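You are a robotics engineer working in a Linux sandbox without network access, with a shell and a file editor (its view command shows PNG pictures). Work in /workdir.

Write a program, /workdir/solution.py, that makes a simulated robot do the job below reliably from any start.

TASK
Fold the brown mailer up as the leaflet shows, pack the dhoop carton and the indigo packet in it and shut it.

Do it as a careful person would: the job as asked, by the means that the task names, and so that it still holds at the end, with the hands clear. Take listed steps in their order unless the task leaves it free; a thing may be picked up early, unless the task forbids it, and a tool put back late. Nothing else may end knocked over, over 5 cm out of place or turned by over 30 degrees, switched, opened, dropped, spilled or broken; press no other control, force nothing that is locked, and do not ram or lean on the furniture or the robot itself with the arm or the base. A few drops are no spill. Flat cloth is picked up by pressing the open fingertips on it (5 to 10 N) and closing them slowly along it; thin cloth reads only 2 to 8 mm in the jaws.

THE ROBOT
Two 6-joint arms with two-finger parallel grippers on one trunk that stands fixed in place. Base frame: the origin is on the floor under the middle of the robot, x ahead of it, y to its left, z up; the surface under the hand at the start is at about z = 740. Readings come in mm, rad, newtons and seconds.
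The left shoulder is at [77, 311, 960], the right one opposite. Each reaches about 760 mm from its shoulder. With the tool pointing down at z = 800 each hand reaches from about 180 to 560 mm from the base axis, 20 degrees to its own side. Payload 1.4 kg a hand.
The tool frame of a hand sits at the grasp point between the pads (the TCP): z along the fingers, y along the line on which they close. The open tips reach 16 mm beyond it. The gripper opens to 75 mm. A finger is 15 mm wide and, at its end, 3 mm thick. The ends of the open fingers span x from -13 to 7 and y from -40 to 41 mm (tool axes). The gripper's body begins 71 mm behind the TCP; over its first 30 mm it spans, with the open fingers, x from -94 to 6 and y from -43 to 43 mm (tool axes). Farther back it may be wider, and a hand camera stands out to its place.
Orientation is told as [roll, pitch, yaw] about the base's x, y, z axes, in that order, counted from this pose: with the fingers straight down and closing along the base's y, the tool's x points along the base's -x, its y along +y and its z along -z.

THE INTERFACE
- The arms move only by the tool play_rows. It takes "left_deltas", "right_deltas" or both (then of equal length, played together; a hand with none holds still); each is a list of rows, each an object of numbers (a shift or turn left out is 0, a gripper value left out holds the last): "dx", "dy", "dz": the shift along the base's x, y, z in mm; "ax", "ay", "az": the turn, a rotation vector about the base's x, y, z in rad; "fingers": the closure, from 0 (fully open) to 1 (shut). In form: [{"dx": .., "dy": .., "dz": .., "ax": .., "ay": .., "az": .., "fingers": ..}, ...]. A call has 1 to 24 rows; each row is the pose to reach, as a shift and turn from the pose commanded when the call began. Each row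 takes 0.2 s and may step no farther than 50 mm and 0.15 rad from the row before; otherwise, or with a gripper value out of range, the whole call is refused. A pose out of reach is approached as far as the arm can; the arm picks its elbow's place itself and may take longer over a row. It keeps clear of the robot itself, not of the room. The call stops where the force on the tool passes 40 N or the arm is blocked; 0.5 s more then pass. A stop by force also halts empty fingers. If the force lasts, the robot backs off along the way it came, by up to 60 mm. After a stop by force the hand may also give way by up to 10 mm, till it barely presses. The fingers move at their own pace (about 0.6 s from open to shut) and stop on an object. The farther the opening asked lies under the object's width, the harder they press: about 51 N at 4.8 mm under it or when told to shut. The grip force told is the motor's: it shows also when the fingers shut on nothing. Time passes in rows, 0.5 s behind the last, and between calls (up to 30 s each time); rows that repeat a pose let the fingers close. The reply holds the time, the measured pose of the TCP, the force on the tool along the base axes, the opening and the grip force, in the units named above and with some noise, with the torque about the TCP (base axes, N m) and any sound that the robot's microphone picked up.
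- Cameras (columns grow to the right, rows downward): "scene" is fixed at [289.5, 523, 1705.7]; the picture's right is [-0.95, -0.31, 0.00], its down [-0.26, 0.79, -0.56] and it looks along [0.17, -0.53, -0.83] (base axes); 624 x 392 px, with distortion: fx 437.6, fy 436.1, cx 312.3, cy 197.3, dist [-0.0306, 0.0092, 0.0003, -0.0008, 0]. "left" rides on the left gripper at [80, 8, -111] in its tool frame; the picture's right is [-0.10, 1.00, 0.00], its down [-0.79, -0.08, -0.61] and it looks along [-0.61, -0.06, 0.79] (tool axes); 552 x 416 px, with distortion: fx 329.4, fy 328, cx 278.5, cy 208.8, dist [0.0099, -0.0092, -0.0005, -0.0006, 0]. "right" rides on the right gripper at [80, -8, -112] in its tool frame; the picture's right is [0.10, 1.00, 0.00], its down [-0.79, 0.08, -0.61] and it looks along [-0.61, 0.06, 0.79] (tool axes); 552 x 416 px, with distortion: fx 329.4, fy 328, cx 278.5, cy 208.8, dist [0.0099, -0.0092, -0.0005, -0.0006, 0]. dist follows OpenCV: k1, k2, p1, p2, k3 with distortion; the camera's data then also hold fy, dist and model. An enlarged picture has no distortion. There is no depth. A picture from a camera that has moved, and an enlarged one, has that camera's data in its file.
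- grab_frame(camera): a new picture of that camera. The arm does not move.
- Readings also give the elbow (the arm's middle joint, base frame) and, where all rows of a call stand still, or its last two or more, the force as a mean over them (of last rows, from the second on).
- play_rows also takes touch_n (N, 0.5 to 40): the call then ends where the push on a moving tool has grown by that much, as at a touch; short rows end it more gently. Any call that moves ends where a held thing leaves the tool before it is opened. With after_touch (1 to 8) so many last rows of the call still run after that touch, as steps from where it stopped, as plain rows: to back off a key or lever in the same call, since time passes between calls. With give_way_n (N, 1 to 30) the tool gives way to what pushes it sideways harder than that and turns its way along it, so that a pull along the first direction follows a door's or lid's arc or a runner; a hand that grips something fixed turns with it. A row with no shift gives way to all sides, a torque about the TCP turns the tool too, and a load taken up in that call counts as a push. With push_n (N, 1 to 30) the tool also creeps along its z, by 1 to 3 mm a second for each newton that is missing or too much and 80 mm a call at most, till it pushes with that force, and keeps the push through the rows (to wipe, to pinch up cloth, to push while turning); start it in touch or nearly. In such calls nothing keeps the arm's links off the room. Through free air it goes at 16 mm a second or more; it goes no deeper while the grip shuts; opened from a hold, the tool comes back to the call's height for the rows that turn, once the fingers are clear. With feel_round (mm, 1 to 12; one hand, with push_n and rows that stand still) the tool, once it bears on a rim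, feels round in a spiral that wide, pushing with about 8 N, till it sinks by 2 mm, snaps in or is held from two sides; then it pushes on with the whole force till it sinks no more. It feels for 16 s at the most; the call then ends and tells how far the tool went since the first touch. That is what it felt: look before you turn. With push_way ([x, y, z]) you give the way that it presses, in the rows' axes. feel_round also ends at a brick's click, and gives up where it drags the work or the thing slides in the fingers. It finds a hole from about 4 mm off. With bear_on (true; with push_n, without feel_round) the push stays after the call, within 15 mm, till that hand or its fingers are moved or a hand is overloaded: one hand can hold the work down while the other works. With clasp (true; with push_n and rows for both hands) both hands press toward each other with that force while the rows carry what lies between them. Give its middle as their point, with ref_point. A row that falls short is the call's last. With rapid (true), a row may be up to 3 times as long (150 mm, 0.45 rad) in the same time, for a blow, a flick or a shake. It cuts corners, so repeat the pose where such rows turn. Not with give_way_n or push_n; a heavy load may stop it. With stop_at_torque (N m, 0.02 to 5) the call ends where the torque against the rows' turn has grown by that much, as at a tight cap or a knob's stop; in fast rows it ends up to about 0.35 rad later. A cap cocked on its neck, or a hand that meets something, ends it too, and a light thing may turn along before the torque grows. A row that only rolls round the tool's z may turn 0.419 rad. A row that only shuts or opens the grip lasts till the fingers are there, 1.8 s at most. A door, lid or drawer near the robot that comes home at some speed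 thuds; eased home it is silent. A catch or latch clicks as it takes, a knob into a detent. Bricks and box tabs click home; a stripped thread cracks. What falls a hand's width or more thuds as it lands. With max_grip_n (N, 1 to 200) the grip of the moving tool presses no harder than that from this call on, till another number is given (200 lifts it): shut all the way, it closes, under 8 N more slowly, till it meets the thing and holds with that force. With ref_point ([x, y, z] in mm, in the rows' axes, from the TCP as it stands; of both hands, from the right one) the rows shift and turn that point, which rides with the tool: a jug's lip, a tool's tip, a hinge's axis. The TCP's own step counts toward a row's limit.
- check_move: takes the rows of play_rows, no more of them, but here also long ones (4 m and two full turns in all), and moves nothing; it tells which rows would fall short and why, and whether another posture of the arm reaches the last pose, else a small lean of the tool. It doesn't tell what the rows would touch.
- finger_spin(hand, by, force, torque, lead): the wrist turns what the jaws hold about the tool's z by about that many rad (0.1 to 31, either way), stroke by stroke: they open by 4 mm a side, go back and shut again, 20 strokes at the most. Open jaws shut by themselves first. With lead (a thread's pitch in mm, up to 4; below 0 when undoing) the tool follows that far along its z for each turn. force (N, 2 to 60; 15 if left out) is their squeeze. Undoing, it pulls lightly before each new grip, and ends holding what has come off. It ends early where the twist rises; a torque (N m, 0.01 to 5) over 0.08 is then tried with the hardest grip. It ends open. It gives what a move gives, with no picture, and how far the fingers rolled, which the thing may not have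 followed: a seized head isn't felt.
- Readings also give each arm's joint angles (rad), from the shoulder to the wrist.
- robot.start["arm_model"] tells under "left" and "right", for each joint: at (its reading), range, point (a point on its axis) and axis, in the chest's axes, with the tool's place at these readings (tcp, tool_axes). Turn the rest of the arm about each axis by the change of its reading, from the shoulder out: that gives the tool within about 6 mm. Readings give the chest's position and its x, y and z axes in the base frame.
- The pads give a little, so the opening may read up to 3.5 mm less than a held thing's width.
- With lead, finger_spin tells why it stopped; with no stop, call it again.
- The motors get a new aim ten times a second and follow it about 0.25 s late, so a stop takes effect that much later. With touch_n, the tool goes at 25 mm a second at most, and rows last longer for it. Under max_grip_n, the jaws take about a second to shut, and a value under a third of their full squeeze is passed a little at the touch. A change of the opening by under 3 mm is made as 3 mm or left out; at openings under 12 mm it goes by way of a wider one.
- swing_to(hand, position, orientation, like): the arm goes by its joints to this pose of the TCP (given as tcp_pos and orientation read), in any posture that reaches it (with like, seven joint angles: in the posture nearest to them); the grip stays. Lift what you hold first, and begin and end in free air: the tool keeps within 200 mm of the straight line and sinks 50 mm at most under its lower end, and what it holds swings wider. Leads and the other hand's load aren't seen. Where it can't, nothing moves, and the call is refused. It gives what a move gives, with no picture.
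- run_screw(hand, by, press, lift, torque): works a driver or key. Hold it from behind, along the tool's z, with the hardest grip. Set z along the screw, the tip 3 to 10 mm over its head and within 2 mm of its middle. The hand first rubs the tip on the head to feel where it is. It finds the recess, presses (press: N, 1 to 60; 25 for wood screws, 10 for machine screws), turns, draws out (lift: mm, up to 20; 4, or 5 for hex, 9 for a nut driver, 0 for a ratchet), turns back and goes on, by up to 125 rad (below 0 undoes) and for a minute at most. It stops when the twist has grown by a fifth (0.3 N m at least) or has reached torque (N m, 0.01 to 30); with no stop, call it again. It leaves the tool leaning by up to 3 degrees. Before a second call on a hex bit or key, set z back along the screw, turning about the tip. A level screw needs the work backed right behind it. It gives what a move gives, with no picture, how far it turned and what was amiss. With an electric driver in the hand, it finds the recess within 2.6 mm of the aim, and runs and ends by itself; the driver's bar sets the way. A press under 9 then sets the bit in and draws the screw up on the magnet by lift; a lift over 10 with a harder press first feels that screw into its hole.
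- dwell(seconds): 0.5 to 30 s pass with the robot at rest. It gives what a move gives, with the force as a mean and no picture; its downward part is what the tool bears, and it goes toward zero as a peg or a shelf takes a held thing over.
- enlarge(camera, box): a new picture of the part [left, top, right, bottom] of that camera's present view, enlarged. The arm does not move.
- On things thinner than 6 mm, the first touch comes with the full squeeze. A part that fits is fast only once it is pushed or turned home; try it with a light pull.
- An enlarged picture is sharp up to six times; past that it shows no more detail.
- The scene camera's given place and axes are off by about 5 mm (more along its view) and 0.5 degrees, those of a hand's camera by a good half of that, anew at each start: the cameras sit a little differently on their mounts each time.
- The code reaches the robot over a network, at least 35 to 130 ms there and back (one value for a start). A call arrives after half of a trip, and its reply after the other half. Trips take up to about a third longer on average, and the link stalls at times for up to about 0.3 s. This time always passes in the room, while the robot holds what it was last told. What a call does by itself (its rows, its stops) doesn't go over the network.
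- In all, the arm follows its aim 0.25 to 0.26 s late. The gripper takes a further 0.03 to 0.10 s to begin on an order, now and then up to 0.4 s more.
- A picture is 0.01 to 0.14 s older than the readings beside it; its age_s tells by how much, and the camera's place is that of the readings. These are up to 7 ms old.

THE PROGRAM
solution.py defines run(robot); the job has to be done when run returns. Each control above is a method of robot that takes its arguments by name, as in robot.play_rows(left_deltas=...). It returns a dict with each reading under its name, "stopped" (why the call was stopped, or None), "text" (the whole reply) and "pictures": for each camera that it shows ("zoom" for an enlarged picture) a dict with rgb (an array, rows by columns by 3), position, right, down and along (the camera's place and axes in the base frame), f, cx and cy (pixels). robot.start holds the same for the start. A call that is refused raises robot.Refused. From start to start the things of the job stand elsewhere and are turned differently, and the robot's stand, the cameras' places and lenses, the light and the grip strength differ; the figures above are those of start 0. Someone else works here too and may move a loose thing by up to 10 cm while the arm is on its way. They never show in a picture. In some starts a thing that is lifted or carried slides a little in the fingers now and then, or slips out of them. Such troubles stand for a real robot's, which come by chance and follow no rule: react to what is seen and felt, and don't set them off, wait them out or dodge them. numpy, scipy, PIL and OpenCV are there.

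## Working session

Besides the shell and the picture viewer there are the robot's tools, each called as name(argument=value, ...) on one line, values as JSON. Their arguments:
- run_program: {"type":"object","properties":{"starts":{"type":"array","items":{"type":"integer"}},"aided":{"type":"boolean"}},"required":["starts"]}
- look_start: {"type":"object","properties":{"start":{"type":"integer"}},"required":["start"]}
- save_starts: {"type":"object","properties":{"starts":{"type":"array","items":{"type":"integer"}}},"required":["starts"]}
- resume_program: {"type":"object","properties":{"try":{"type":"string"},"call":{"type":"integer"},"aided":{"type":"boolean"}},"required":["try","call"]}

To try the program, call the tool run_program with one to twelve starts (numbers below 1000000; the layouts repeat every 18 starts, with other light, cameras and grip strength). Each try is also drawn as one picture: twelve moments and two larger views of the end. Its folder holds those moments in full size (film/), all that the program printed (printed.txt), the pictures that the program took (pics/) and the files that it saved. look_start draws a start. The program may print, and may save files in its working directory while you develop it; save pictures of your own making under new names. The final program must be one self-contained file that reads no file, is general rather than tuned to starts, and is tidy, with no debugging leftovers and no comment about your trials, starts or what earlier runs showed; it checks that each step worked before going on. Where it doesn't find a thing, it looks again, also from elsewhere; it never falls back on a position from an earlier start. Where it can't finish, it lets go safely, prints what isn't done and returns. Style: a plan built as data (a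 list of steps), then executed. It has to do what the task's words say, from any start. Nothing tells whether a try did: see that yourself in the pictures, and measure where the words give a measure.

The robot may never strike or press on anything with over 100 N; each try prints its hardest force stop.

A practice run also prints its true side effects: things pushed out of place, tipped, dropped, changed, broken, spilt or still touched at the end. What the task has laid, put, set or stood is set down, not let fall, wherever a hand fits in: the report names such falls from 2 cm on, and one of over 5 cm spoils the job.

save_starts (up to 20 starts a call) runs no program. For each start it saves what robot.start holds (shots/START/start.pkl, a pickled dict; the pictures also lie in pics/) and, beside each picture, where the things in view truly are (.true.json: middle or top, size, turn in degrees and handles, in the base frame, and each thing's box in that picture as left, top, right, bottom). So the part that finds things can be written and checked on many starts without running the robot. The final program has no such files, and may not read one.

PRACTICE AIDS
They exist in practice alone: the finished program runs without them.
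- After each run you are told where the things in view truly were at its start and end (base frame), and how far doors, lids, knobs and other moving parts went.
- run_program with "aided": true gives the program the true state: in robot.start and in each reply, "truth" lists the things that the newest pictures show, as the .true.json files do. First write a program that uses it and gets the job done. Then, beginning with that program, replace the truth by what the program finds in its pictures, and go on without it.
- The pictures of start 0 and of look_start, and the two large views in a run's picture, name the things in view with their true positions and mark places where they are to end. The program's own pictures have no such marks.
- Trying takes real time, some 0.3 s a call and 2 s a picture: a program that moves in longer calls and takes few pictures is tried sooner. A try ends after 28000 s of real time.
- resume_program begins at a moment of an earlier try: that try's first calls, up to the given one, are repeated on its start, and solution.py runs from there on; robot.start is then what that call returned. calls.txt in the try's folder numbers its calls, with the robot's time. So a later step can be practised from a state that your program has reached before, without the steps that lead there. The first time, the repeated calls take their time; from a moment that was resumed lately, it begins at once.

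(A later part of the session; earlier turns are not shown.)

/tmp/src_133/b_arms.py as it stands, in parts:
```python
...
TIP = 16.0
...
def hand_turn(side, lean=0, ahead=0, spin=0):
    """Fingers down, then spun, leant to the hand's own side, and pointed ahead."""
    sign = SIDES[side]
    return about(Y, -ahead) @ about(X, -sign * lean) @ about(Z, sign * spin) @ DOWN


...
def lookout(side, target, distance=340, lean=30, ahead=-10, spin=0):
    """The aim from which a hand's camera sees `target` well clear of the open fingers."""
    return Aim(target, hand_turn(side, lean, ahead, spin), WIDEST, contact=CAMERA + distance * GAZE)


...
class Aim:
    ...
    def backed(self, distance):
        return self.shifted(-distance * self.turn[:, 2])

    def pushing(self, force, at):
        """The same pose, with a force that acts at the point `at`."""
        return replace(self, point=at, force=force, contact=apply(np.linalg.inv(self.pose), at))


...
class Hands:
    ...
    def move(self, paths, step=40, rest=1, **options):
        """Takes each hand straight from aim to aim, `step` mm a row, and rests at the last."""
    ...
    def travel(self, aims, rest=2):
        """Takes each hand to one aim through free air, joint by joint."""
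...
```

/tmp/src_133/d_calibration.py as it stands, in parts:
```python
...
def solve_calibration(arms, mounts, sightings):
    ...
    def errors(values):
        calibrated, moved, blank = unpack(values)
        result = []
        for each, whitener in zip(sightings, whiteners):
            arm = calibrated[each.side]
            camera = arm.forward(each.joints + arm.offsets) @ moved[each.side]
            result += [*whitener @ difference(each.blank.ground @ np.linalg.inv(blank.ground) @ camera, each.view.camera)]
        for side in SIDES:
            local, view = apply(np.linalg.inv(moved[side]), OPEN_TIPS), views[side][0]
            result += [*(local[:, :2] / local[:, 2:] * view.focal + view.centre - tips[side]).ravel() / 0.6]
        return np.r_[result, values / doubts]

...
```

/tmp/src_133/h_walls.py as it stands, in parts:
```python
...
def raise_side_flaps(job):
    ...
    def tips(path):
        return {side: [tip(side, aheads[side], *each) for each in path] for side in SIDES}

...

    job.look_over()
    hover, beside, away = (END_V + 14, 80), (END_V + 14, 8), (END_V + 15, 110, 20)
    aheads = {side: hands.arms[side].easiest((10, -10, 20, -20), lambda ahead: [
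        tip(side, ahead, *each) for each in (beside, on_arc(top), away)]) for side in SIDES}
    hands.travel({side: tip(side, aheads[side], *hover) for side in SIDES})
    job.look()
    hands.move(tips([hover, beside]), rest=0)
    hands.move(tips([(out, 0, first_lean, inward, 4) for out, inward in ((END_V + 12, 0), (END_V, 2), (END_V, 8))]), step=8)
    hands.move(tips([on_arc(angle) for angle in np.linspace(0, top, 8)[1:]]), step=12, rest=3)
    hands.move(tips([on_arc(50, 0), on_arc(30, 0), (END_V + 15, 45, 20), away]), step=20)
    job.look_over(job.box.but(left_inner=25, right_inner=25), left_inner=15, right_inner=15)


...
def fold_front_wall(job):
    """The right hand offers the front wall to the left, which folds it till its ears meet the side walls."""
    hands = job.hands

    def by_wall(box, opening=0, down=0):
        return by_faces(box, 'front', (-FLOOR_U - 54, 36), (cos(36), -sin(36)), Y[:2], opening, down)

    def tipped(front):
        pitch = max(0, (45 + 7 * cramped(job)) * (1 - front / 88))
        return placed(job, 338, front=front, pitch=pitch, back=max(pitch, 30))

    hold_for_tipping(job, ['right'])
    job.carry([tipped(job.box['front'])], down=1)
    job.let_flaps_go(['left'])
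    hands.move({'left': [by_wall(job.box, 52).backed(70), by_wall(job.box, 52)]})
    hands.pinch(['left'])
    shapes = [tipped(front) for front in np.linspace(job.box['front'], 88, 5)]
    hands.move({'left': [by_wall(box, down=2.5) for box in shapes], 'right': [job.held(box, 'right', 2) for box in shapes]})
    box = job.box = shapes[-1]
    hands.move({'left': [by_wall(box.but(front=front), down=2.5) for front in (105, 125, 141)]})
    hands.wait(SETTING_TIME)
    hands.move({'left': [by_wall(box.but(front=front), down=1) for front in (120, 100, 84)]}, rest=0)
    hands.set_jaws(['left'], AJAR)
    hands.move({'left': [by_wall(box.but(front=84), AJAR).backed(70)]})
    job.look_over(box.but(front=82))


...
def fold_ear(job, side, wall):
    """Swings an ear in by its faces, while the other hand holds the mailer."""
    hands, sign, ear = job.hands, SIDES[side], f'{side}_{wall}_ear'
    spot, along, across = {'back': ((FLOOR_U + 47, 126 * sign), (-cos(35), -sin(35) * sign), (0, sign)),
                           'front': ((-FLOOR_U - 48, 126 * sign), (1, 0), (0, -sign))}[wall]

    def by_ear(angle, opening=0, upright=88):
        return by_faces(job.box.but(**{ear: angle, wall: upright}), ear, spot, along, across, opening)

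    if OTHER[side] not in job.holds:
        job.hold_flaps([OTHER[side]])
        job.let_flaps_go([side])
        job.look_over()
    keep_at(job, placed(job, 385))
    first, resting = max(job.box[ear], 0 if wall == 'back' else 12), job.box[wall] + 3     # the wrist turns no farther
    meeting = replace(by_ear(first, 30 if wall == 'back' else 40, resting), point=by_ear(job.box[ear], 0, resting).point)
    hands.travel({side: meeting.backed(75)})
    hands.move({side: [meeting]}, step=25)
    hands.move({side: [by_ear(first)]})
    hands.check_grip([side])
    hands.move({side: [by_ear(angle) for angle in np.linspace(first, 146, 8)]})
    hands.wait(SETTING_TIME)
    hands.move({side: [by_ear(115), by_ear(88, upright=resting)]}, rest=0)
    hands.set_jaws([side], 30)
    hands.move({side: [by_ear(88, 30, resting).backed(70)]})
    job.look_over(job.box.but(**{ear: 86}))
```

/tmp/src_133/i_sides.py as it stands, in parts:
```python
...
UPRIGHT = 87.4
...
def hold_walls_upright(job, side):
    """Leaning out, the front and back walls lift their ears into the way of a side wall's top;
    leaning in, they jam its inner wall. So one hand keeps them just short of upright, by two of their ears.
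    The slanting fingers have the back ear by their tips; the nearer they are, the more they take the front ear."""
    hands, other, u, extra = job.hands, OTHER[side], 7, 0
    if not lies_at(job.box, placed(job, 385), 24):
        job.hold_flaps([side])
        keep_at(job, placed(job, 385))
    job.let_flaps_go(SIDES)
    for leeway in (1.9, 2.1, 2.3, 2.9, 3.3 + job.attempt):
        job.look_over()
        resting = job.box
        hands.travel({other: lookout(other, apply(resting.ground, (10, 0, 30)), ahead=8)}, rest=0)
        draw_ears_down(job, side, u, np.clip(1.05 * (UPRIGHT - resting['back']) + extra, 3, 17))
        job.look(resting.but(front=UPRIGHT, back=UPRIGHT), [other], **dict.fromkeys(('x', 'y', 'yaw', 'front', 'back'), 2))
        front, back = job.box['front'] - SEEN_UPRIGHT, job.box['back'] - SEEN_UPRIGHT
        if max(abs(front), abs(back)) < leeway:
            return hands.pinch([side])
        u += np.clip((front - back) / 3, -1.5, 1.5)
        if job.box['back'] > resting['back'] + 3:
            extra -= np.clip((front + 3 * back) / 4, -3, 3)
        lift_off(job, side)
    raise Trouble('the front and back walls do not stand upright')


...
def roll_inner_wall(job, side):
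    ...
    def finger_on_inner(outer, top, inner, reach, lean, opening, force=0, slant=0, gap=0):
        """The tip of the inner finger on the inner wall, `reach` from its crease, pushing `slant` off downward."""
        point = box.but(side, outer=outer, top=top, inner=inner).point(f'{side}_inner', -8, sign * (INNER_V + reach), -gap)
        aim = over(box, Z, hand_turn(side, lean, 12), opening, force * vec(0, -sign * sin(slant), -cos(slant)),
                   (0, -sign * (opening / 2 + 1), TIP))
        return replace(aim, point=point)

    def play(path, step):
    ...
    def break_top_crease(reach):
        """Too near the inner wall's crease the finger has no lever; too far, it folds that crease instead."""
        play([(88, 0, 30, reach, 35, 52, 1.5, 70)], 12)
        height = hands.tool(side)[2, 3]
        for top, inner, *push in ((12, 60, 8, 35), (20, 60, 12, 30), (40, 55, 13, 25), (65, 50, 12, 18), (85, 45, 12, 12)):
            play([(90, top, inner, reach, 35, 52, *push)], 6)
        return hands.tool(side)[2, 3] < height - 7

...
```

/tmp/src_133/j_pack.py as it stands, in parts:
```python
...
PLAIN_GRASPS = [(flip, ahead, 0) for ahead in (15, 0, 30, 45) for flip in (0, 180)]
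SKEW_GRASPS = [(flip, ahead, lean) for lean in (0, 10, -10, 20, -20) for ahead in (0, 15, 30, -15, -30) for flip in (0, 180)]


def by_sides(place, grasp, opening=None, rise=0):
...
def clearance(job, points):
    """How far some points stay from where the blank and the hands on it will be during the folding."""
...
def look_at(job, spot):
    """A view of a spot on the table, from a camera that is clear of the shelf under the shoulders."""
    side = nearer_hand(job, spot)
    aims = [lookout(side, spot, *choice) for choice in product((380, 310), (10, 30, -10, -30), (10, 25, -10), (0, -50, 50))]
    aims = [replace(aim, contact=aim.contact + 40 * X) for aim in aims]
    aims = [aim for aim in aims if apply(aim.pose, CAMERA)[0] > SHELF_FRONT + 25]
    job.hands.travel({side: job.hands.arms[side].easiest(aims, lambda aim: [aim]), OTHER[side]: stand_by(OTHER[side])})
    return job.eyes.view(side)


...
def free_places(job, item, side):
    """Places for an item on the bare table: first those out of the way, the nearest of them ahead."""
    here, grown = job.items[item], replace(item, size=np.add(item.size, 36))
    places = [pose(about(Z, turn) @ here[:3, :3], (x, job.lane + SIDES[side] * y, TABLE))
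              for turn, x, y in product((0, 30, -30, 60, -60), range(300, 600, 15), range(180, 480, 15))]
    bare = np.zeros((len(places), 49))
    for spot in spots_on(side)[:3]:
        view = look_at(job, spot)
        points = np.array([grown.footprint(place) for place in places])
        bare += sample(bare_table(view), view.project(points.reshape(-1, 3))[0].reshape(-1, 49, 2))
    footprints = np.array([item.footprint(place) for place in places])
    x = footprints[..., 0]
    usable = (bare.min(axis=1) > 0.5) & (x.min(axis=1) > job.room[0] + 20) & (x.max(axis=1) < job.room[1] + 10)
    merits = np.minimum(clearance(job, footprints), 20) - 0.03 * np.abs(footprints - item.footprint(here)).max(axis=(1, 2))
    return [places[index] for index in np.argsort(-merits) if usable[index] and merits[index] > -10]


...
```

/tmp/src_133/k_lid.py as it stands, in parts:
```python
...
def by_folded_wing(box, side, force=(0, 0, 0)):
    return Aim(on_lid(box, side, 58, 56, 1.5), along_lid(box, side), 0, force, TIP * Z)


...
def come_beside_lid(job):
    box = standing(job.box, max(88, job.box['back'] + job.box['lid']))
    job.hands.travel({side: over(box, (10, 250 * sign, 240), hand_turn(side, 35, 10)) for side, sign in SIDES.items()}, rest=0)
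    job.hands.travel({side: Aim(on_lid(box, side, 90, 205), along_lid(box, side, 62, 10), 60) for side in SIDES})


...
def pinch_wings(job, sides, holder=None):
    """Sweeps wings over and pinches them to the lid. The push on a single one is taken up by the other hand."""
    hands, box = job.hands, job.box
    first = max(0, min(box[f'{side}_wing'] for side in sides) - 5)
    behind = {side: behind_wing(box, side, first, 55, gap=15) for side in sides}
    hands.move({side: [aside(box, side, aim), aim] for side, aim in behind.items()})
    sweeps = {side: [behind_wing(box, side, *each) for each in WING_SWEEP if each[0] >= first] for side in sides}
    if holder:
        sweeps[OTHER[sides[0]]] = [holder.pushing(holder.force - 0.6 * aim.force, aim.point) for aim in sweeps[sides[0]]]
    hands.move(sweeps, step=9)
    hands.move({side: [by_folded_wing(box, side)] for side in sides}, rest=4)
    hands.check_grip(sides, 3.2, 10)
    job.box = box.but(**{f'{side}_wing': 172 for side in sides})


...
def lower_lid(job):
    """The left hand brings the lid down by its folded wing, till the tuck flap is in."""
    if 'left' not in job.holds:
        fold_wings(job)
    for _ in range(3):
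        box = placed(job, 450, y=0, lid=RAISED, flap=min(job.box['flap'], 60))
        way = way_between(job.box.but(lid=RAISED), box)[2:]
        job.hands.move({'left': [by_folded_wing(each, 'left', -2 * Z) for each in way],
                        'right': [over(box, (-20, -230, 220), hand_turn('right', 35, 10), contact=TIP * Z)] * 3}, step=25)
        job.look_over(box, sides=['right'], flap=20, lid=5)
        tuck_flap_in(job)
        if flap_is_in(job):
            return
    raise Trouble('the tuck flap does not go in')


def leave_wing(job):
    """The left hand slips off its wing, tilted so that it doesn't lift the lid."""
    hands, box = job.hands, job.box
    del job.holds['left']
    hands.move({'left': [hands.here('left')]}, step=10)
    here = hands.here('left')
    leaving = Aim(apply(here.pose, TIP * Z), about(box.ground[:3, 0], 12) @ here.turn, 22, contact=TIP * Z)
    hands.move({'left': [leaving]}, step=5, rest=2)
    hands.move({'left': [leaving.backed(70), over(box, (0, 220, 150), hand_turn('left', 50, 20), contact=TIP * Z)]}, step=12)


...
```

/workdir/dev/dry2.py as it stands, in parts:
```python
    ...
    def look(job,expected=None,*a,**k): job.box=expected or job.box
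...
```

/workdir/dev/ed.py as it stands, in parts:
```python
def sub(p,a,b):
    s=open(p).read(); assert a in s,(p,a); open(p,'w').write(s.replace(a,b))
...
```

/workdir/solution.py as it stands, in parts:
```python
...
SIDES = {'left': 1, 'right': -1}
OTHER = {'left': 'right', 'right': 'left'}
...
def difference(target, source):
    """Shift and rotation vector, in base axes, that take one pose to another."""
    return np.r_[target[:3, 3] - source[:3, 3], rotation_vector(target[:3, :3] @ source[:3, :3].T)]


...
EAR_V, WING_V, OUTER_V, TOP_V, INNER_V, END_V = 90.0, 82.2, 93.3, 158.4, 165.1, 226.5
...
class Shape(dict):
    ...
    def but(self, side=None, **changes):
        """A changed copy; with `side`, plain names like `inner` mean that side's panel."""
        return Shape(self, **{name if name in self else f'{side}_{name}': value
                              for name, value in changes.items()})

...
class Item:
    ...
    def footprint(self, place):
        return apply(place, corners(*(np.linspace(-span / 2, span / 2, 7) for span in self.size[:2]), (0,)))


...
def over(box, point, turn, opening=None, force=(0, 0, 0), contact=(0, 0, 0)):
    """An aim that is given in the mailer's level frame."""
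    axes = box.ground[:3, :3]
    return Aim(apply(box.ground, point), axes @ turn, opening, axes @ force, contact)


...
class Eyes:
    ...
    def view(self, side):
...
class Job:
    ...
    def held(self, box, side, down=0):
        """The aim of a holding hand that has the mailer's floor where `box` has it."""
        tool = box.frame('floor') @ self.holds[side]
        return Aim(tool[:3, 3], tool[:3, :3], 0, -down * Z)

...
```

```bash
cd /workdir && cp solution.py /tmp/before_wrap.py && python3 - <<'E'
import sys; sys.path.insert(0,'dev')
from ed import *
sub('src/b_arms.py', """        short = re.findall(r'(left|right) hand out of reach.*?row (\\d+)(.*?)short by ([\\d.]+) mm and ([\\d.]+)', reply['text'])
""", """        short = re.findall(r'(left|right) hand out of reach.*?row (\\d+)(.*?)short by ([\\d.]+) mm and ([\\d.]+)',
                           reply['text'])
""")
sub('src/d_calibration.py', """            result += [*whitener @ difference(each.blank.ground @ np.linalg.inv(blank.ground) @ camera, each.view.camera)]
""", """            result += [*whitener @ difference(each.blank.ground @ np.linalg.inv(blank.ground) @ camera,
                                              each.view.camera)]
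""")
sub('src/h_walls.py', """    hands.move(tips([(out, 0, first_lean, inward, 4) for out, inward in ((END_V + 12, 0), (END_V, 2), (END_V, 8))]), step=8)
""", """    hands.move(tips([(out, 0, first_lean, inward, 4)
                     for out, inward in ((END_V + 12, 0), (END_V, 2), (END_V, 8))]), step=8)
""")
sub('src/h_walls.py', """    hands.move({'left': [by_wall(box, down=2.5) for box in shapes], 'right': [job.held(box, 'right', 2) for box in shapes]})
""", """    hands.move({'left': [by_wall(box, down=2.5) for box in shapes],
                'right': [job.held(box, 'right', 2) for box in shapes]})
""")
sub('src/h_walls.py', """    meeting = replace(by_ear(first, 30 if wall == 'back' else 40, resting), point=by_ear(job.box[ear], 0, resting).point)
""", """    meeting = replace(by_ear(first, 30 if wall == 'back' else 40, resting),
                      point=by_ear(job.box[ear], 0, resting).point)
""")
sub('src/i_sides.py', """        job.look(resting.but(front=UPRIGHT, back=UPRIGHT), [other], **dict.fromkeys(('x', 'y', 'yaw', 'front', 'back'), 2))
""", """        job.look(resting.but(front=UPRIGHT, back=UPRIGHT), [other],
                 **dict.fromkeys(('x', 'y', 'yaw', 'front', 'back'), 2))
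""")
sub('src/i_sides.py', """        point = box.but(side, outer=outer, top=top, inner=inner).point(f'{side}_inner', -8, sign * (INNER_V + reach), -gap)
""", """        shape = box.but(side, outer=outer, top=top, inner=inner)
""")
sub('src/i_sides.py', """        return replace(aim, point=point)
""", """        return replace(aim, point=shape.point(f'{side}_inner', -8, sign * (INNER_V + reach), -gap))
""")
sub('src/i_sides.py', """        for top, inner, *push in ((12, 60, 8, 35), (20, 60, 12, 30), (40, 55, 13, 25), (65, 50, 12, 18), (85, 45, 12, 12)):
""", """        for top, inner, *push in ((12, 60, 8, 35), (20, 60, 12, 30), (40, 55, 13, 25),
                                  (65, 50, 12, 18), (85, 45, 12, 12)):
""")
sub('src/j_pack.py', """SKEW_GRASPS = [(flip, ahead, lean) for lean in (0, 10, -10, 20, -20) for ahead in (0, 15, 30, -15, -30) for flip in (0, 180)]
""", """SKEW_GRASPS = [(flip, ahead, lean)
               for lean in (0, 10, -10, 20, -20) for ahead in (0, 15, 30, -15, -30) for flip in (0, 180)]
""")
sub('src/j_pack.py', """    aims = [lookout(side, spot, *choice) for choice in product((380, 310), (10, 30, -10, -30), (10, 25, -10), (0, -50, 50))]
""", """    aims = [lookout(side, spot, *choice)
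            for choice in product((380, 310), (10, 30, -10, -30), (10, 25, -10), (0, -50, 50))]
""")
sub('src/j_pack.py', """    merits = np.minimum(clearance(job, footprints), 20) - 0.03 * np.abs(footprints - item.footprint(here)).max(axis=(1, 2))
""", """    distances = np.abs(footprints - item.footprint(here)).max(axis=(1, 2))
    merits = np.minimum(clearance(job, footprints), 20) - 0.03 * distances
""")
sub('src/k_lid.py', """    job.hands.travel({side: over(box, (10, 250 * sign, 240), hand_turn(side, 35, 10)) for side, sign in SIDES.items()}, rest=0)
""", """    job.hands.travel({side: over(box, (10, 250 * sign, 240), hand_turn(side, 35, 10))
                      for side, sign in SIDES.items()}, rest=0)
""")
sub('src/k_lid.py', """        sweeps[OTHER[sides[0]]] = [holder.pushing(holder.force - 0.6 * aim.force, aim.point) for aim in sweeps[sides[0]]]
""", """        sweeps[OTHER[sides[0]]] = [holder.pushing(holder.force - 0.6 * aim.force, aim.point)
                                   for aim in sweeps[sides[0]]]
""")
sub('src/k_lid.py', """        job.hands.move({'left': [by_folded_wing(each, 'left', -2 * Z) for each in way],
                        'right': [over(box, (-20, -230, 220), hand_turn('right', 35, 10), contact=TIP * Z)] * 3}, step=25)
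""", """        ready = over(box, (-20, -230, 220), hand_turn('right', 35, 10), contact=TIP * Z)
        job.hands.move({'left': [by_folded_wing(each, 'left', -2 * Z) for each in way], 'right': [ready] * 3}, step=25)
""")
sub('src/k_lid.py', """    hands.move({'left': [leaving.backed(70), over(box, (0, 220, 150), hand_turn('left', 50, 20), contact=TIP * Z)]}, step=12)
""", """    clear = over(box, (0, 220, 150), hand_turn('left', 50, 20), contact=TIP * Z)
    hands.move({'left': [leaving.backed(70), clear]}, step=12)
""")
E
./b && OMP_NUM_THREADS=1 timeout 500 python3 dev/dry2.py 0 11 2>&1 | tail; ./b final && grep -c '.\{121,\}' solution.py; rm -rf /tmp/src_133 && cp -r src /tmp/src_133; cp solution.py /tmp/final_133.py; tail -5 solution.py
```

```text
  see that the indigo packet is out of the way: [put (0, 0, 10) [ 555. -330.  740.] 0]
  fold up the front wall: [lim lj4 3]
  pack the dhoop carton: [put (180, 15, 0) [385. -16. 743.] 0]
  pack the indigo packet: [put (0, 0, 0) [385. -16. 761.] 0]
--- 11: 309 calls 
  see that the dhoop carton is out of the way: [put (0, 15, 0) [480. 250. 740.] 0]
  raise the side flaps: [shelf l 5]
  fold up the front wall: [hand near dhoop 14] [lim lj4 0]
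  pack the dhoop carton: [put (0, 15, 0) [395.   0. 743.] 0]
  pack the indigo packet: [put (0, 15, 0) [395.   0. 761.] 0]
0
    for index, step in enumerate(PLAN):
        if not carry_out(job, step):
            let_go(job)
            print('Not done:', '; '.join(each.name for each in PLAN[index:]))
            break
```

run_program(starts=[200,201,202,203,204,205,206,207,208,209,210,211])

```text
start 200: the program ran to its end; ended at 842 s after 441 calls; force stops 0; side effects: none; picture: runs/133_start200/film.png
truly, at the start (base frame, mm): brown mailer middle [345.0, 46.0, 741.0], turned -83.0 degrees; dhoop carton middle [416.0, 356.0, 749.0], turned -131.0 degrees; brown mailer inside top [349.0, 46.0, 743.0], turned -83.0 degrees; indigo packet middle [522.0, -187.0, 751.0], turned -137.0 degrees; brown mailer left inner wall middle [320.0, 241.0, 741.0], turned to 0.0 degrees (shut 90.0, open 0.0); brown mailer left wall top middle [324.0, 206.0, 741.0], turned to 0.0 degrees (shut 90.0, open 0.0); brown mailer left outer wall middle [329.0, 171.0, 741.0], turned to -0.0 degrees (shut 90.0, open 0.0); brown mailer left back ear middle [417.0, 171.0, 741.0], turned to 0.0 degrees (shut 90.0, open 0.0); brown mailer left front ear middle [243.0, 149.0, 741.0], turned to -0.0 degrees (shut 90.0, open 0.0); brown mailer left lid wing middle [506.0, 173.0, 741.0], turned to 0.0 degrees (shut 90.0, open 0.0); brown mailer back wall middle [433.0, 57.0, 741.0], turned to -0.0 degrees (shut 90.0, open 0.0); brown mailer front wall middle [257.0, 34.0, 741.0], turned to 0.0 degrees (shut 90.0, open 0.0); brown mailer lid middle [520.0, 68.0, 741.0], turned to -0.0 degrees (shut 90.0, open 0.0); brown mailer right inner wall middle [370.0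, -150.0, 741.0], turned to 0.0 degrees (shut 90.0, open 0.0); brown mailer right wall top middle [365.0, -115.0, 741.0], turned to 0.0 degrees (shut 90.0, open 0.0); brown mailer right outer wall middle [361.0, -79.0, 741.0], turned to -0.0 degrees (shut 90.0, open 0.0)
truly, at the end (base frame, mm): brown mailer middle [455.0, -4.0, 741.0], turned -84.0 degrees; brown mailer left wall top middle [445.0, 86.0, 807.0], turned to 88.1 degrees (shut 90.0, open 0.0); brown mailer right wall top middle [464.0, -94.0, 807.0], turned to 88.5 degrees (shut 90.0, open 0.0); brown mailer left lid wing middle [448.0, 72.0, 781.0], turned to 103.3 degrees (shut 90.0, open 0.0); brown mailer right lid wing middle [464.0, -80.0, 781.0], turned to 103.1 degrees (shut 90.0, open 0.0); brown mailer right front ear middle [433.0, -97.0, 773.0], turned to 89.5 degrees (shut 90.0, open 0.0); brown mailer lid middle [455.0, -4.0, 804.0], turned to 91.4 degrees (shut 90.0, open 0.0); brown mailer left inner wall middle [445.0, 82.0, 775.0], turned to 91.2 degrees (shut 90.0, open 0.0); brown mailer left outer wall middle [444.0, 89.0, 774.0], turned to 89.6 degrees (shut 90.0, open 0.0); brown mailer right inner wall middle [464.0, -90.0, 775.0], turned to 90.9 degrees (shut 90.0, open 0.0); brown mailer right outer wall middle [465.0, -97.0, 774.0], turned to 89.6 degrees (shut 90.0, open 0.0); brown mailer left front ear middle [413.0, 82.0, 773.0], turned to 89.5 degrees (shut 90.0, open 0.0); brown mailer front wall middle [398.0, -10.0, 774.0], turned to 89.3 degrees (shut 90.0, open 0.0); brown mailer tuck flap middle [401.0, -10.0, 773.0], turned to 88.2 degrees (shut 90.0, open 0.0); brown mailer back wall middle [510.0, 2.0, 774.0], turned to 91.0 degrees (shut 90.0, open 0.0);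 mailer leaflet middle [781.0, 30.0, 873.0], turned -94.0 degrees
truly, parts that move: brown mailer left inner wall turns from 90 (shut) to 0 (open) degrees: 0 at the start, 0 to 106 on the way, 91.2 at the end; brown mailer left wall top turns from 90 (shut) to 0 (open) degrees: 0 at the start, 0 to 90.6 on the way, 88.1 at the end; brown mailer left outer wall turns from 90 (shut) to 0 (open) degrees: -0 at the start, -5.2 to 90.4 on the way, 89.6 at the end; brown mailer left back ear turns from 90 (shut) to 0 (open) degrees: 0 at the start, -13.7 to 145.4 on the way, 89.5 at the end; brown mailer left front ear turns from 90 (shut) to 0 (open) degrees: -0 at the start, -6.4 to 145.1 on the way, 89.5 at the end; brown mailer left lid wing turns from 90 (shut) to 0 (open) degrees: 0 at the start, -3.9 to 172 on the way, 103.3 at the end; brown mailer back wall turns from 90 (shut) to 0 (open) degrees: -0 at the start, -0 to 142.7 on the way, 91 at the end; brown mailer front wall turns from 90 (shut) to 0 (open) degrees: 0 at the start, -1.4 to 139.2 on the way, 89.3 at the end

start 201: the program ran to its end; ended at 754 s after 377 calls; force stops 0; side effects: none; picture: runs/133_start201/film.png
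truly, at the start (base frame, mm): brown mailer middle [452.0, 93.0, 741.0], turned -66.0 degrees; dhoop carton middle [499.0, 363.0, 749.0], turned -39.0 degrees; brown mailer inside top [455.0, 94.0, 743.0], turned -66.0 degrees; indigo packet middle [536.0, -344.0, 751.0], turned -102.0 degrees; brown mailer left front ear middle [325.0, 162.0, 741.0], turned to -0.0 degrees (shut 90.0, open 0.0); brown mailer left outer wall middle [400.0, 208.0, 741.0], turned to -0.0 degrees (shut 90.0, open 0.0); brown mailer left wall top middle [386.0, 241.0, 741.0], turned to 0.0 degrees (shut 90.0, open 0.0); brown mailer front wall middle [371.0, 57.0, 741.0], turned to 0.0 degrees (shut 90.0, open 0.0); brown mailer left inner wall middle [371.0, 273.0, 741.0], turned to 0.0 degrees (shut 90.0, open 0.0); brown mailer left back ear middle [485.0, 234.0, 741.0], turned to 0.0 degrees (shut 90.0, open 0.0); brown mailer back wall middle [533.0, 129.0, 741.0], turned to -0.0 degrees (shut 90.0, open 0.0); brown mailer right front ear middle [418.0, -48.0, 741.0], turned to -0.0 degrees (shut 90.0, open 0.0); brown mailer right outer wall middle [503.0, -22.0, 741.0], turned to -0.0 degrees (shut 90.0, open 0.0); brown mailer left lid wing middle [570.0, 262.0, 741.0], turned to 0.0 degrees (shut 90.0, open 0.0); brown mailer right wall top middle [517.0, -55.0, 741.0], turned to 0.0 degrees (shut 90.0, open 0.0); brown mailer right back ear middle [578.0, 23.0, 741.0], turned to 0.0 degrees (shut 90.0, open 0.0)
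truly, at the end (base frame, mm): brown mailer middle [442.0, -6.0, 741.0], turned -85.0 degrees; brown mailer left wall top middle [435.0, 84.0, 807.0], turned to 88.5 degrees (shut 90.0, open 0.0); brown mailer right wall top middle [450.0, -95.0, 807.0], turned to 88.9 degrees (shut 90.0, open 0.0); brown mailer left lid wing middle [437.0, 71.0, 781.0], turned to 103.3 degrees (shut 90.0, open 0.0); brown mailer right lid wing middle [450.0, -82.0, 781.0], turned to 103.1 degrees (shut 90.0, open 0.0); brown mailer lid middle [443.0, -6.0, 804.0], turned to 91.3 degrees (shut 90.0, open 0.0); brown mailer left inner wall middle [435.0, 81.0, 775.0], turned to 90.9 degrees (shut 90.0, open 0.0); brown mailer left outer wall middle [434.0, 88.0, 774.0], turned to 89.6 degrees (shut 90.0, open 0.0); brown mailer right front ear middle [418.0, -98.0, 773.0], turned to 89.5 degrees (shut 90.0, open 0.0); brown mailer right inner wall middle [450.0, -92.0, 775.0], turned to 90.4 degrees (shut 90.0, open 0.0); brown mailer right outer wall middle [450.0, -99.0, 774.0], turned to 89.6 degrees (shut 90.0, open 0.0); brown mailer front wall middle [386.0, -10.0, 774.0], turned to 89.3 degrees (shut 90.0, open 0.0); brown mailer tuck flap middle [389.0, -10.0, 773.0], turned to 88.3 degrees (shut 90.0, open 0.0); brown mailer back wall middle [498.0, -1.0, 774.0], turned to 91.1 degrees (shut 90.0, open 0.0)
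truly, parts that move: brown mailer left front ear turns from 90 (shut) to 0 (open) degrees: -0 at the start, -5.9 to 144.7 on the way, 89.5 at the end; brown mailer left outer wall turns from 90 (shut) to 0 (open) degrees: -0 at the start, -5.3 to 90.5 on the way, 89.6 at the end; brown mailer left wall top turns from 90 (shut) to 0 (open) degrees: 0 at the start, -0.7 to 93.1 on the way, 88.5 at the end; brown mailer front wall turns from 90 (shut) to 0 (open) degrees: 0 at the start, -1.2 to 138.8 on the way, 89.3 at the end; brown mailer left inner wall turns from 90 (shut) to 0 (open) degrees: 0 at the start, 0 to 107.1 on the way, 90.9 at the end; brown mailer left back ear turns from 90 (shut) to 0 (open) degrees: 0 at the start, -9.6 to 145 on the way, 89.5 at the end; brown mailer back wall turns from 90 (shut) to 0 (open) degrees: -0 at the start, -0.3 to 140.8 on the way, 91.1 at the end; brown mailer right front ear turns from 90 (shut) to 0 (open) degrees: -0 at the start, -5.9 to 145 on the way, 89.5 at the end

start 202: the program ran to its end; ended at 784 s after 400 calls; force stops 0; side effects: none; picture: runs/133_start202/film.png
truly, at the start (base frame, mm): brown mailer middle [353.0, 71.0, 741.0], turned -109.0 degrees; dhoop carton middle [475.0, 373.0, 749.0], turned -53.0 degrees; brown mailer inside top [357.0, 70.0, 743.0], turned -109.0 degrees; indigo packet middle [353.0, -294.0, 751.0], turned -130.0 degrees; brown mailer right wall top middle [301.0, -82.0, 741.0], turned to 0.0 degrees (shut 90.0, open 0.0); brown mailer right inner wall middle [289.0, -115.0, 741.0], turned to 0.0 degrees (shut 90.0, open 0.0); brown mailer right outer wall middle [312.0, -48.0, 741.0], turned to -0.0 degrees (shut 90.0, open 0.0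); brown mailer right back ear middle [399.0, -66.0, 741.0], turned to 0.0 degrees (shut 90.0, open 0.0); brown mailer right front ear middle [233.0, -9.0, 741.0], turned to -0.0 degrees (shut 90.0, open 0.0); brown mailer right lid wing middle [486.0, -86.0, 741.0], turned to 0.0 degrees (shut 90.0, open 0.0); brown mailer back wall middle [437.0, 42.0, 741.0], turned to -0.0 degrees (shut 90.0, open 0.0); brown mailer front wall middle [269.0, 100.0, 741.0], turned to 0.0 degrees (shut 90.0, open 0.0); brown mailer lid middle [520.0, 14.0, 741.0], turned to -0.0 degrees (shut 90.0, open 0.0); brown mailer tuck flap middle [599.0, -13.0, 741.0], turned to -0.0 degrees (shut 90.0, open 0.0); brown mailer left back ear middle [473.0, 151.0, 741.0], turned to 0.0 degrees (shut 90.0, open 0.0); brown mailer left outer wall middle [394.0, 190.0, 741.0], turned to -0.0 degrees (shut 90.0, open 0.0)
truly, at the end (base frame, mm): brown mailer middle [453.0, -3.0, 741.0], turned -82.0 degrees; brown mailer left wall top middle [441.0, 87.0, 807.0], turned to 88.5 degrees (shut 90.0, open 0.0); brown mailer right wall top middle [465.0, -92.0, 807.0], turned to 88.6 degrees (shut 90.0, open 0.0); brown mailer left lid wing middle [444.0, 73.0, 781.0], turned to 103.3 degrees (shut 90.0, open 0.0); brown mailer right lid wing middle [464.0, -78.0, 781.0], turned to 103.1 degrees (shut 90.0, open 0.0); brown mailer left inner wall middle [441.0, 83.0, 775.0], turned to 90.9 degrees (shut 90.0, open 0.0); brown mailer left outer wall middle [440.0, 90.0, 774.0], turned to 89.6 degrees (shut 90.0, open 0.0); brown mailer left front ear middle [409.0, 82.0, 773.0], turned to 89.5 degrees (shut 90.0, open 0.0); brown mailer lid middle [453.0, -3.0, 804.0], turned to 91.3 degrees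 (shut 90.0, open 0.0); brown mailer right front ear middle [434.0, -96.0, 773.0], turned to 89.5 degrees (shut 90.0, open 0.0); brown mailer right inner wall middle [465.0, -88.0, 775.0], turned to 90.8 degrees (shut 90.0, open 0.0); brown mailer right outer wall middle [465.0, -95.0, 774.0], turned to 89.6 degrees (shut 90.0, open 0.0); brown mailer front wall middle [396.0, -10.0, 774.0], turned to 89.3 degrees (shut 90.0, open 0.0); brown mailer tuck flap middle [399.0, -10.0, 773.0], turned to 88.3 degrees (shut 90.0, open 0.0); brown mailer back wall middle [508.0, 5.0, 774.0], turned to 91.1 degrees (shut 90.0, open 0.0); mailer leaflet middle [780.0, -2.0, 873.0], turned -90.0 degrees
truly, parts that move: brown mailer right wall top turns from 90 (shut) to 0 (open) degrees: 0 at the start, -0.1 to 89.9 on the way, 88.6 at the end; brown mailer right inner wall turns from 90 (shut) to 0 (open) degrees: 0 at the start, 0 to 108.1 on the way, 90.8 at the end; brown mailer right outer wall turns from 90 (shut) to 0 (open) degrees: -0 at the start, -5 to 90.5 on the way, 89.6 at the end; brown mailer right back ear turns from 90 (shut) to 0 (open) degrees: 0 at the start, -11.8 to 144.8 on the way, 89.5 at the end; brown mailer right front ear turns from 90 (shut) to 0 (open) degrees: -0 at the start, -6.1 to 145.3 on the way, 89.5 at the end; brown mailer right lid wing turns from 90 (shut) to 0 (open) degrees: 0 at the start, -0.8 to 172 on the way, 103.1 at the end; brown mailer back wall turns from 90 (shut) to 0 (open) degrees: -0 at the start, -0 to 143.4 on the way, 91.1 at the end; brown mailer front wall turns from 90 (shut) to 0 (open) degrees: 0 at the start, -1.3 to 139 on the way, 89.3 at the end

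start 203: the program ran to its end; ended at 769 s after 398 calls; force stops 0; side effects: none; picture: runs/133_start203/film.png
truly, at the start (base frame, mm): brown mailer middle [393.0, 37.0, 741.0], turned -84.0 degrees; dhoop carton middle [391.0, 367.0, 749.0], turned 173.0 degrees; brown mailer inside top [397.0, 37.0, 743.0], turned -84.0 degrees; indigo packet middle [427.0, -303.0, 751.0], turned -109.0 degrees; brown mailer right front ear middle [317.0, -86.0, 741.0], turned to -0.0 degrees (shut 90.0, open 0.0); brown mailer left inner wall middle [373.0, 233.0, 741.0], turned to 0.0 degrees (shut 90.0, open 0.0); brown mailer left wall top middle [376.0, 198.0, 741.0], turned to 0.0 degrees (shut 90.0, open 0.0); brown mailer left outer wall middle [380.0, 162.0, 741.0], turned to -0.0 degrees (shut 90.0, open 0.0); brown mailer right outer wall middle [406.0, -88.0, 741.0], turned to -0.0 degrees (shut 90.0, open 0.0); brown mailer right wall top middle [409.0, -124.0, 741.0], turned to 0.0 degrees (shut 90.0, open 0.0); brown mailer right inner wall middle [413.0, -159.0, 741.0], turned to 0.0 degrees (shut 90.0, open 0.0); brown mailer left back ear middle [468.0, 160.0, 741.0], turned to 0.0 degrees (shut 90.0, open 0.0); brown mailer left front ear middle [294.0, 142.0, 741.0], turned to -0.0 degrees (shut 90.0, open 0.0); brown mailer front wall middle [304.0, 28.0, 741.0], turned to 0.0 degrees (shut 90.0, open 0.0); brown mailer right back ear middle [492.0, -68.0, 741.0], turned to 0.0 degrees (shut 90.0, open 0.0); brown mailer left lid wing middle [558.0, 161.0, 741.0], turned to 0.0 degrees (shut 90.0, open 0.0)
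truly, at the end (base frame, mm): brown mailer middle [450.0, -5.0, 741.0], turned -83.0 degrees; brown mailer left wall top middle [440.0, 84.0, 807.0], turned to 88.2 degrees (shut 90.0, open 0.0); brown mailer right wall top middle [461.0, -95.0, 807.0], turned to 89.1 degrees (shut 90.0, open 0.0); brown mailer left lid wing middle [443.0, 71.0, 781.0], turned to 103.3 degrees (shut 90.0, open 0.0); brown mailer right lid wing middle [461.0, -81.0, 781.0], turned to 103.1 degrees (shut 90.0, open 0.0); brown mailer lid middle [451.0, -5.0, 804.0], turned to 91.3 degrees (shut 90.0, open 0.0); brown mailer right front ear middle [429.0, -99.0, 773.0], turned to 89.5 degrees (shut 90.0, open 0.0); brown mailer left outer wall middle [439.0, 88.0, 774.0], turned to 89.6 degrees (shut 90.0, open 0.0); brown mailer left inner wall middle [440.0, 80.0, 775.0], turned to 91.1 degrees (shut 90.0, open 0.0); brown mailer right inner wall middle [461.0, -91.0, 775.0], turned to 90.3 degrees (shut 90.0, open 0.0); brown mailer left front ear middle [408.0, 80.0, 773.0], turned to 89.5 degrees (shut 90.0, open 0.0); brown mailer right outer wall middle [461.0, -98.0, 774.0], turned to 89.6 degrees (shut 90.0, open 0.0); brown mailer front wall middle [394.0, -12.0, 774.0], turned to 89.2 degrees (shut 90.0, open 0.0); brown mailer tuck flap middle [397.0, -12.0, 773.0], turned to 88.3 degrees (shut 90.0, open 0.0); brown mailer back wall middle [506.0, 1.0, 774.0], turned to 91.1 degrees (shut 90.0, open 0.0); mailer leaflet middle [780.0, 82.0, 873.0], turned -85.0 degrees
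truly, parts that move: brown mailer right front ear turns from 90 (shut) to 0 (open) degrees: -0 at the start, -6.1 to 145.6 on the way, 89.5 at the end; brown mailer left inner wall turns from 90 (shut) to 0 (open) degrees: 0 at the start, 0 to 105.5 on the way, 91.1 at the end; brown mailer left wall top turns from 90 (shut) to 0 (open) degrees: 0 at the start, -0.3 to 94.8 on the way, 88.2 at the end; brown mailer left outer wall turns from 90 (shut) to 0 (open) degrees: -0 at the start, -4.3 to 90.4 on the way, 89.6 at the end; brown mailer right outer wall turns from 90 (shut) to 0 (open) degrees: -0 at the start, -4.2 to 90.4 on the way, 89.6 at the end; brown mailer right wall top turns from 90 (shut) to 0 (open) degrees: 0 at the start, -0.3 to 90.3 on the way, 89.1 at the end; brown mailer right inner wall turns from 90 (shut) to 0 (open) degrees: 0 at the start, 0 to 105.6 on the way, 90.3 at the end; brown mailer left back ear turns from 90 (shut) to 0 (open) degrees: 0 at the start, -12.6 to 144.6 on the way, 89.5 at the end

start 204: the program ran to its end; ended at 837 s after 439 calls; force stops 0; side effects: none; picture: runs/133_start204/film.png
truly, at the start (base frame, mm): brown mailer middle [378.0, -69.0, 741.0], turned -117.0 degrees; dhoop carton middle [303.0, 172.0, 749.0], turned 167.0 degrees; brown mailer inside top [381.0, -71.0, 743.0], turned -117.0 degrees; indigo packet middle [615.0, -457.0, 751.0], turned -168.0 degrees; brown mailer left front ear middle [351.0, 73.0, 741.0], turned to -0.0 degrees (shut 90.0, open 0.0); brown mailer front wall middle [298.0, -29.0, 741.0], turned to 0.0 degrees (shut 90.0, open 0.0); brown mailer left outer wall middle [434.0, 44.0, 741.0], turned to -0.0 degrees (shut 90.0, open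 0.0); brown mailer left wall top middle [450.0, 76.0, 741.0], turned to 0.0 degrees (shut 90.0, open 0.0); brown mailer right front ear middle [248.0, -133.0, 741.0], turned to -0.0 degrees (shut 90.0, open 0.0); brown mailer left inner wall middle [466.0, 107.0, 741.0], turned to 0.0 degrees (shut 90.0, open 0.0); brown mailer left back ear middle [508.0, -5.0, 741.0], turned to 0.0 degrees (shut 90.0, open 0.0); brown mailer right outer wall middle [322.0, -182.0, 741.0], turned to -0.0 degrees (shut 90.0, open 0.0); brown mailer back wall middle [458.0, -109.0, 741.0], turned to -0.0 degrees (shut 90.0, open 0.0); brown mailer right inner wall middle [290.0, -245.0, 741.0], turned to 0.0 degrees (shut 90.0, open 0.0); brown mailer right wall top middle [306.0, -214.0, 741.0], turned to 0.0 degrees (shut 90.0, open 0.0); brown mailer right back ear middle [405.0, -211.0, 741.0], turned to 0.0 degrees (shut 90.0, open 0.0)
truly, at the end (base frame, mm): brown mailer middle [447.0, -10.0, 741.0], turned -83.0 degrees; brown mailer left wall top middle [436.0, 79.0, 807.0], turned to 86.6 degrees (shut 90.0, open 0.0); brown mailer right wall top middle [458.0, -100.0, 807.0], turned to 88.8 degrees (shut 90.0, open 0.0); brown mailer right lid wing middle [457.0, -86.0, 781.0], turned to 103.1 degrees (shut 90.0, open 0.0); brown mailer left lid wing middle [438.0, 66.0, 781.0], turned to 103.3 degrees (shut 90.0, open 0.0); brown mailer lid middle [447.0, -10.0, 804.0], turned to 91.3 degrees (shut 90.0, open 0.0); brown mailer right front ear middle [426.0, -103.0, 773.0], turned to 89.5 degrees (shut 90.0, open 0.0); brown mailer left inner wall middle [436.0, 76.0, 775.0], turned to 92.8 degrees (shut 90.0, open 0.0); brown mailer left outer wall middle [435.0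, 83.0, 774.0], turned to 89.6 degrees (shut 90.0, open 0.0); brown mailer right inner wall middle [457.0, -96.0, 775.0], turned to 90.6 degrees (shut 90.0, open 0.0); brown mailer right outer wall middle [458.0, -103.0, 774.0], turned to 89.6 degrees (shut 90.0, open 0.0); brown mailer left front ear middle [404.0, 75.0, 773.0], turned to 89.5 degrees (shut 90.0, open 0.0); brown mailer front wall middle [390.0, -17.0, 774.0], turned to 89.3 degrees (shut 90.0, open 0.0); brown mailer tuck flap middle [393.0, -17.0, 773.0], turned to 88.3 degrees (shut 90.0, open 0.0); brown mailer back wall middle [502.0, -3.0, 774.0], turned to 91.1 degrees (shut 90.0, open 0.0); mailer leaflet middle [781.0, -21.0, 873.0], turned -94.0 degrees
truly, parts that move: brown mailer left front ear turns from 90 (shut) to 0 (open) degrees: -0 at the start, -5.8 to 144.4 on the way, 89.5 at the end; brown mailer front wall turns from 90 (shut) to 0 (open) degrees: 0 at the start, -1 to 138.8 on the way, 89.3 at the end; brown mailer left outer wall turns from 90 (shut) to 0 (open) degrees: -0 at the start, -5.4 to 90.4 on the way, 89.6 at the end; brown mailer left wall top turns from 90 (shut) to 0 (open) degrees: 0 at the start, 0 to 90.4 on the way, 86.6 at the end; brown mailer right front ear turns from 90 (shut) to 0 (open) degrees: -0 at the start, -5.8 to 144.9 on the way, 89.5 at the end; brown mailer left inner wall turns from 90 (shut) to 0 (open) degrees: 0 at the start, 0 to 127 on the way, 92.8 at the end; brown mailer left back ear turns from 90 (shut) to 0 (open) degrees: 0 at the start, -17.6 to 145.5 on the way, 89.5 at the end; brown mailer right outer wall turns from 90 (shut) to 0 (open) degrees: -0 at the start, -5.5 to 90.5 on the way, 89.6 at the end
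see that the dhoop carton is out of the way: the fingers did not get down beside the dhoop carton

start 205: the program ran to its end; ended at 776 s after 396 calls; force stops 0; side effects: none; picture: runs/133_start205/film.png
truly, at the start (base frame, mm): brown mailer middle [373.0, -28.0, 741.0], turned -92.0 degrees; dhoop carton middle [501.0, 294.0, 749.0], turned 176.0 degrees; brown mailer inside top [377.0, -28.0, 743.0], turned -92.0 degrees; indigo packet middle [449.0, -332.0, 751.0], turned 78.0 degrees; brown mailer left front ear middle [289.0, 90.0, 741.0], turned to -0.0 degrees (shut 90.0, open 0.0); brown mailer left outer wall middle [377.0, 98.0, 741.0], turned to -0.0 degrees (shut 90.0, open 0.0); brown mailer left wall top middle [378.0, 134.0, 741.0], turned to 0.0 degrees (shut 90.0, open 0.0); brown mailer left inner wall middle [379.0, 169.0, 741.0], turned to 0.0 degrees (shut 90.0, open 0.0); brown mailer front wall middle [284.0, -25.0, 741.0], turned to 0.0 degrees (shut 90.0, open 0.0); brown mailer right inner wall middle [366.0, -225.0, 741.0], turned to 0.0 degrees (shut 90.0, open 0.0); brown mailer right wall top middle [368.0, -190.0, 741.0], turned to 0.0 degrees (shut 90.0, open 0.0); brown mailer right outer wall middle [369.0, -154.0, 741.0], turned to -0.0 degrees (shut 90.0, open 0.0); brown mailer left back ear middle [464.0, 84.0, 741.0], turned to 0.0 degrees (shut 90.0, open 0.0); brown mailer right front ear middle [281.0, -140.0, 741.0], turned to -0.0 degrees (shut 90.0, open 0.0); brown mailer right back ear middle [457.0, -146.0, 741.0], turned to 0.0 degrees (shut 90.0, open 0.0); brown mailer back wall middle [462.0, -31.0, 741.0], turned to -0.0 degrees (shut 90.0, open 0.0)
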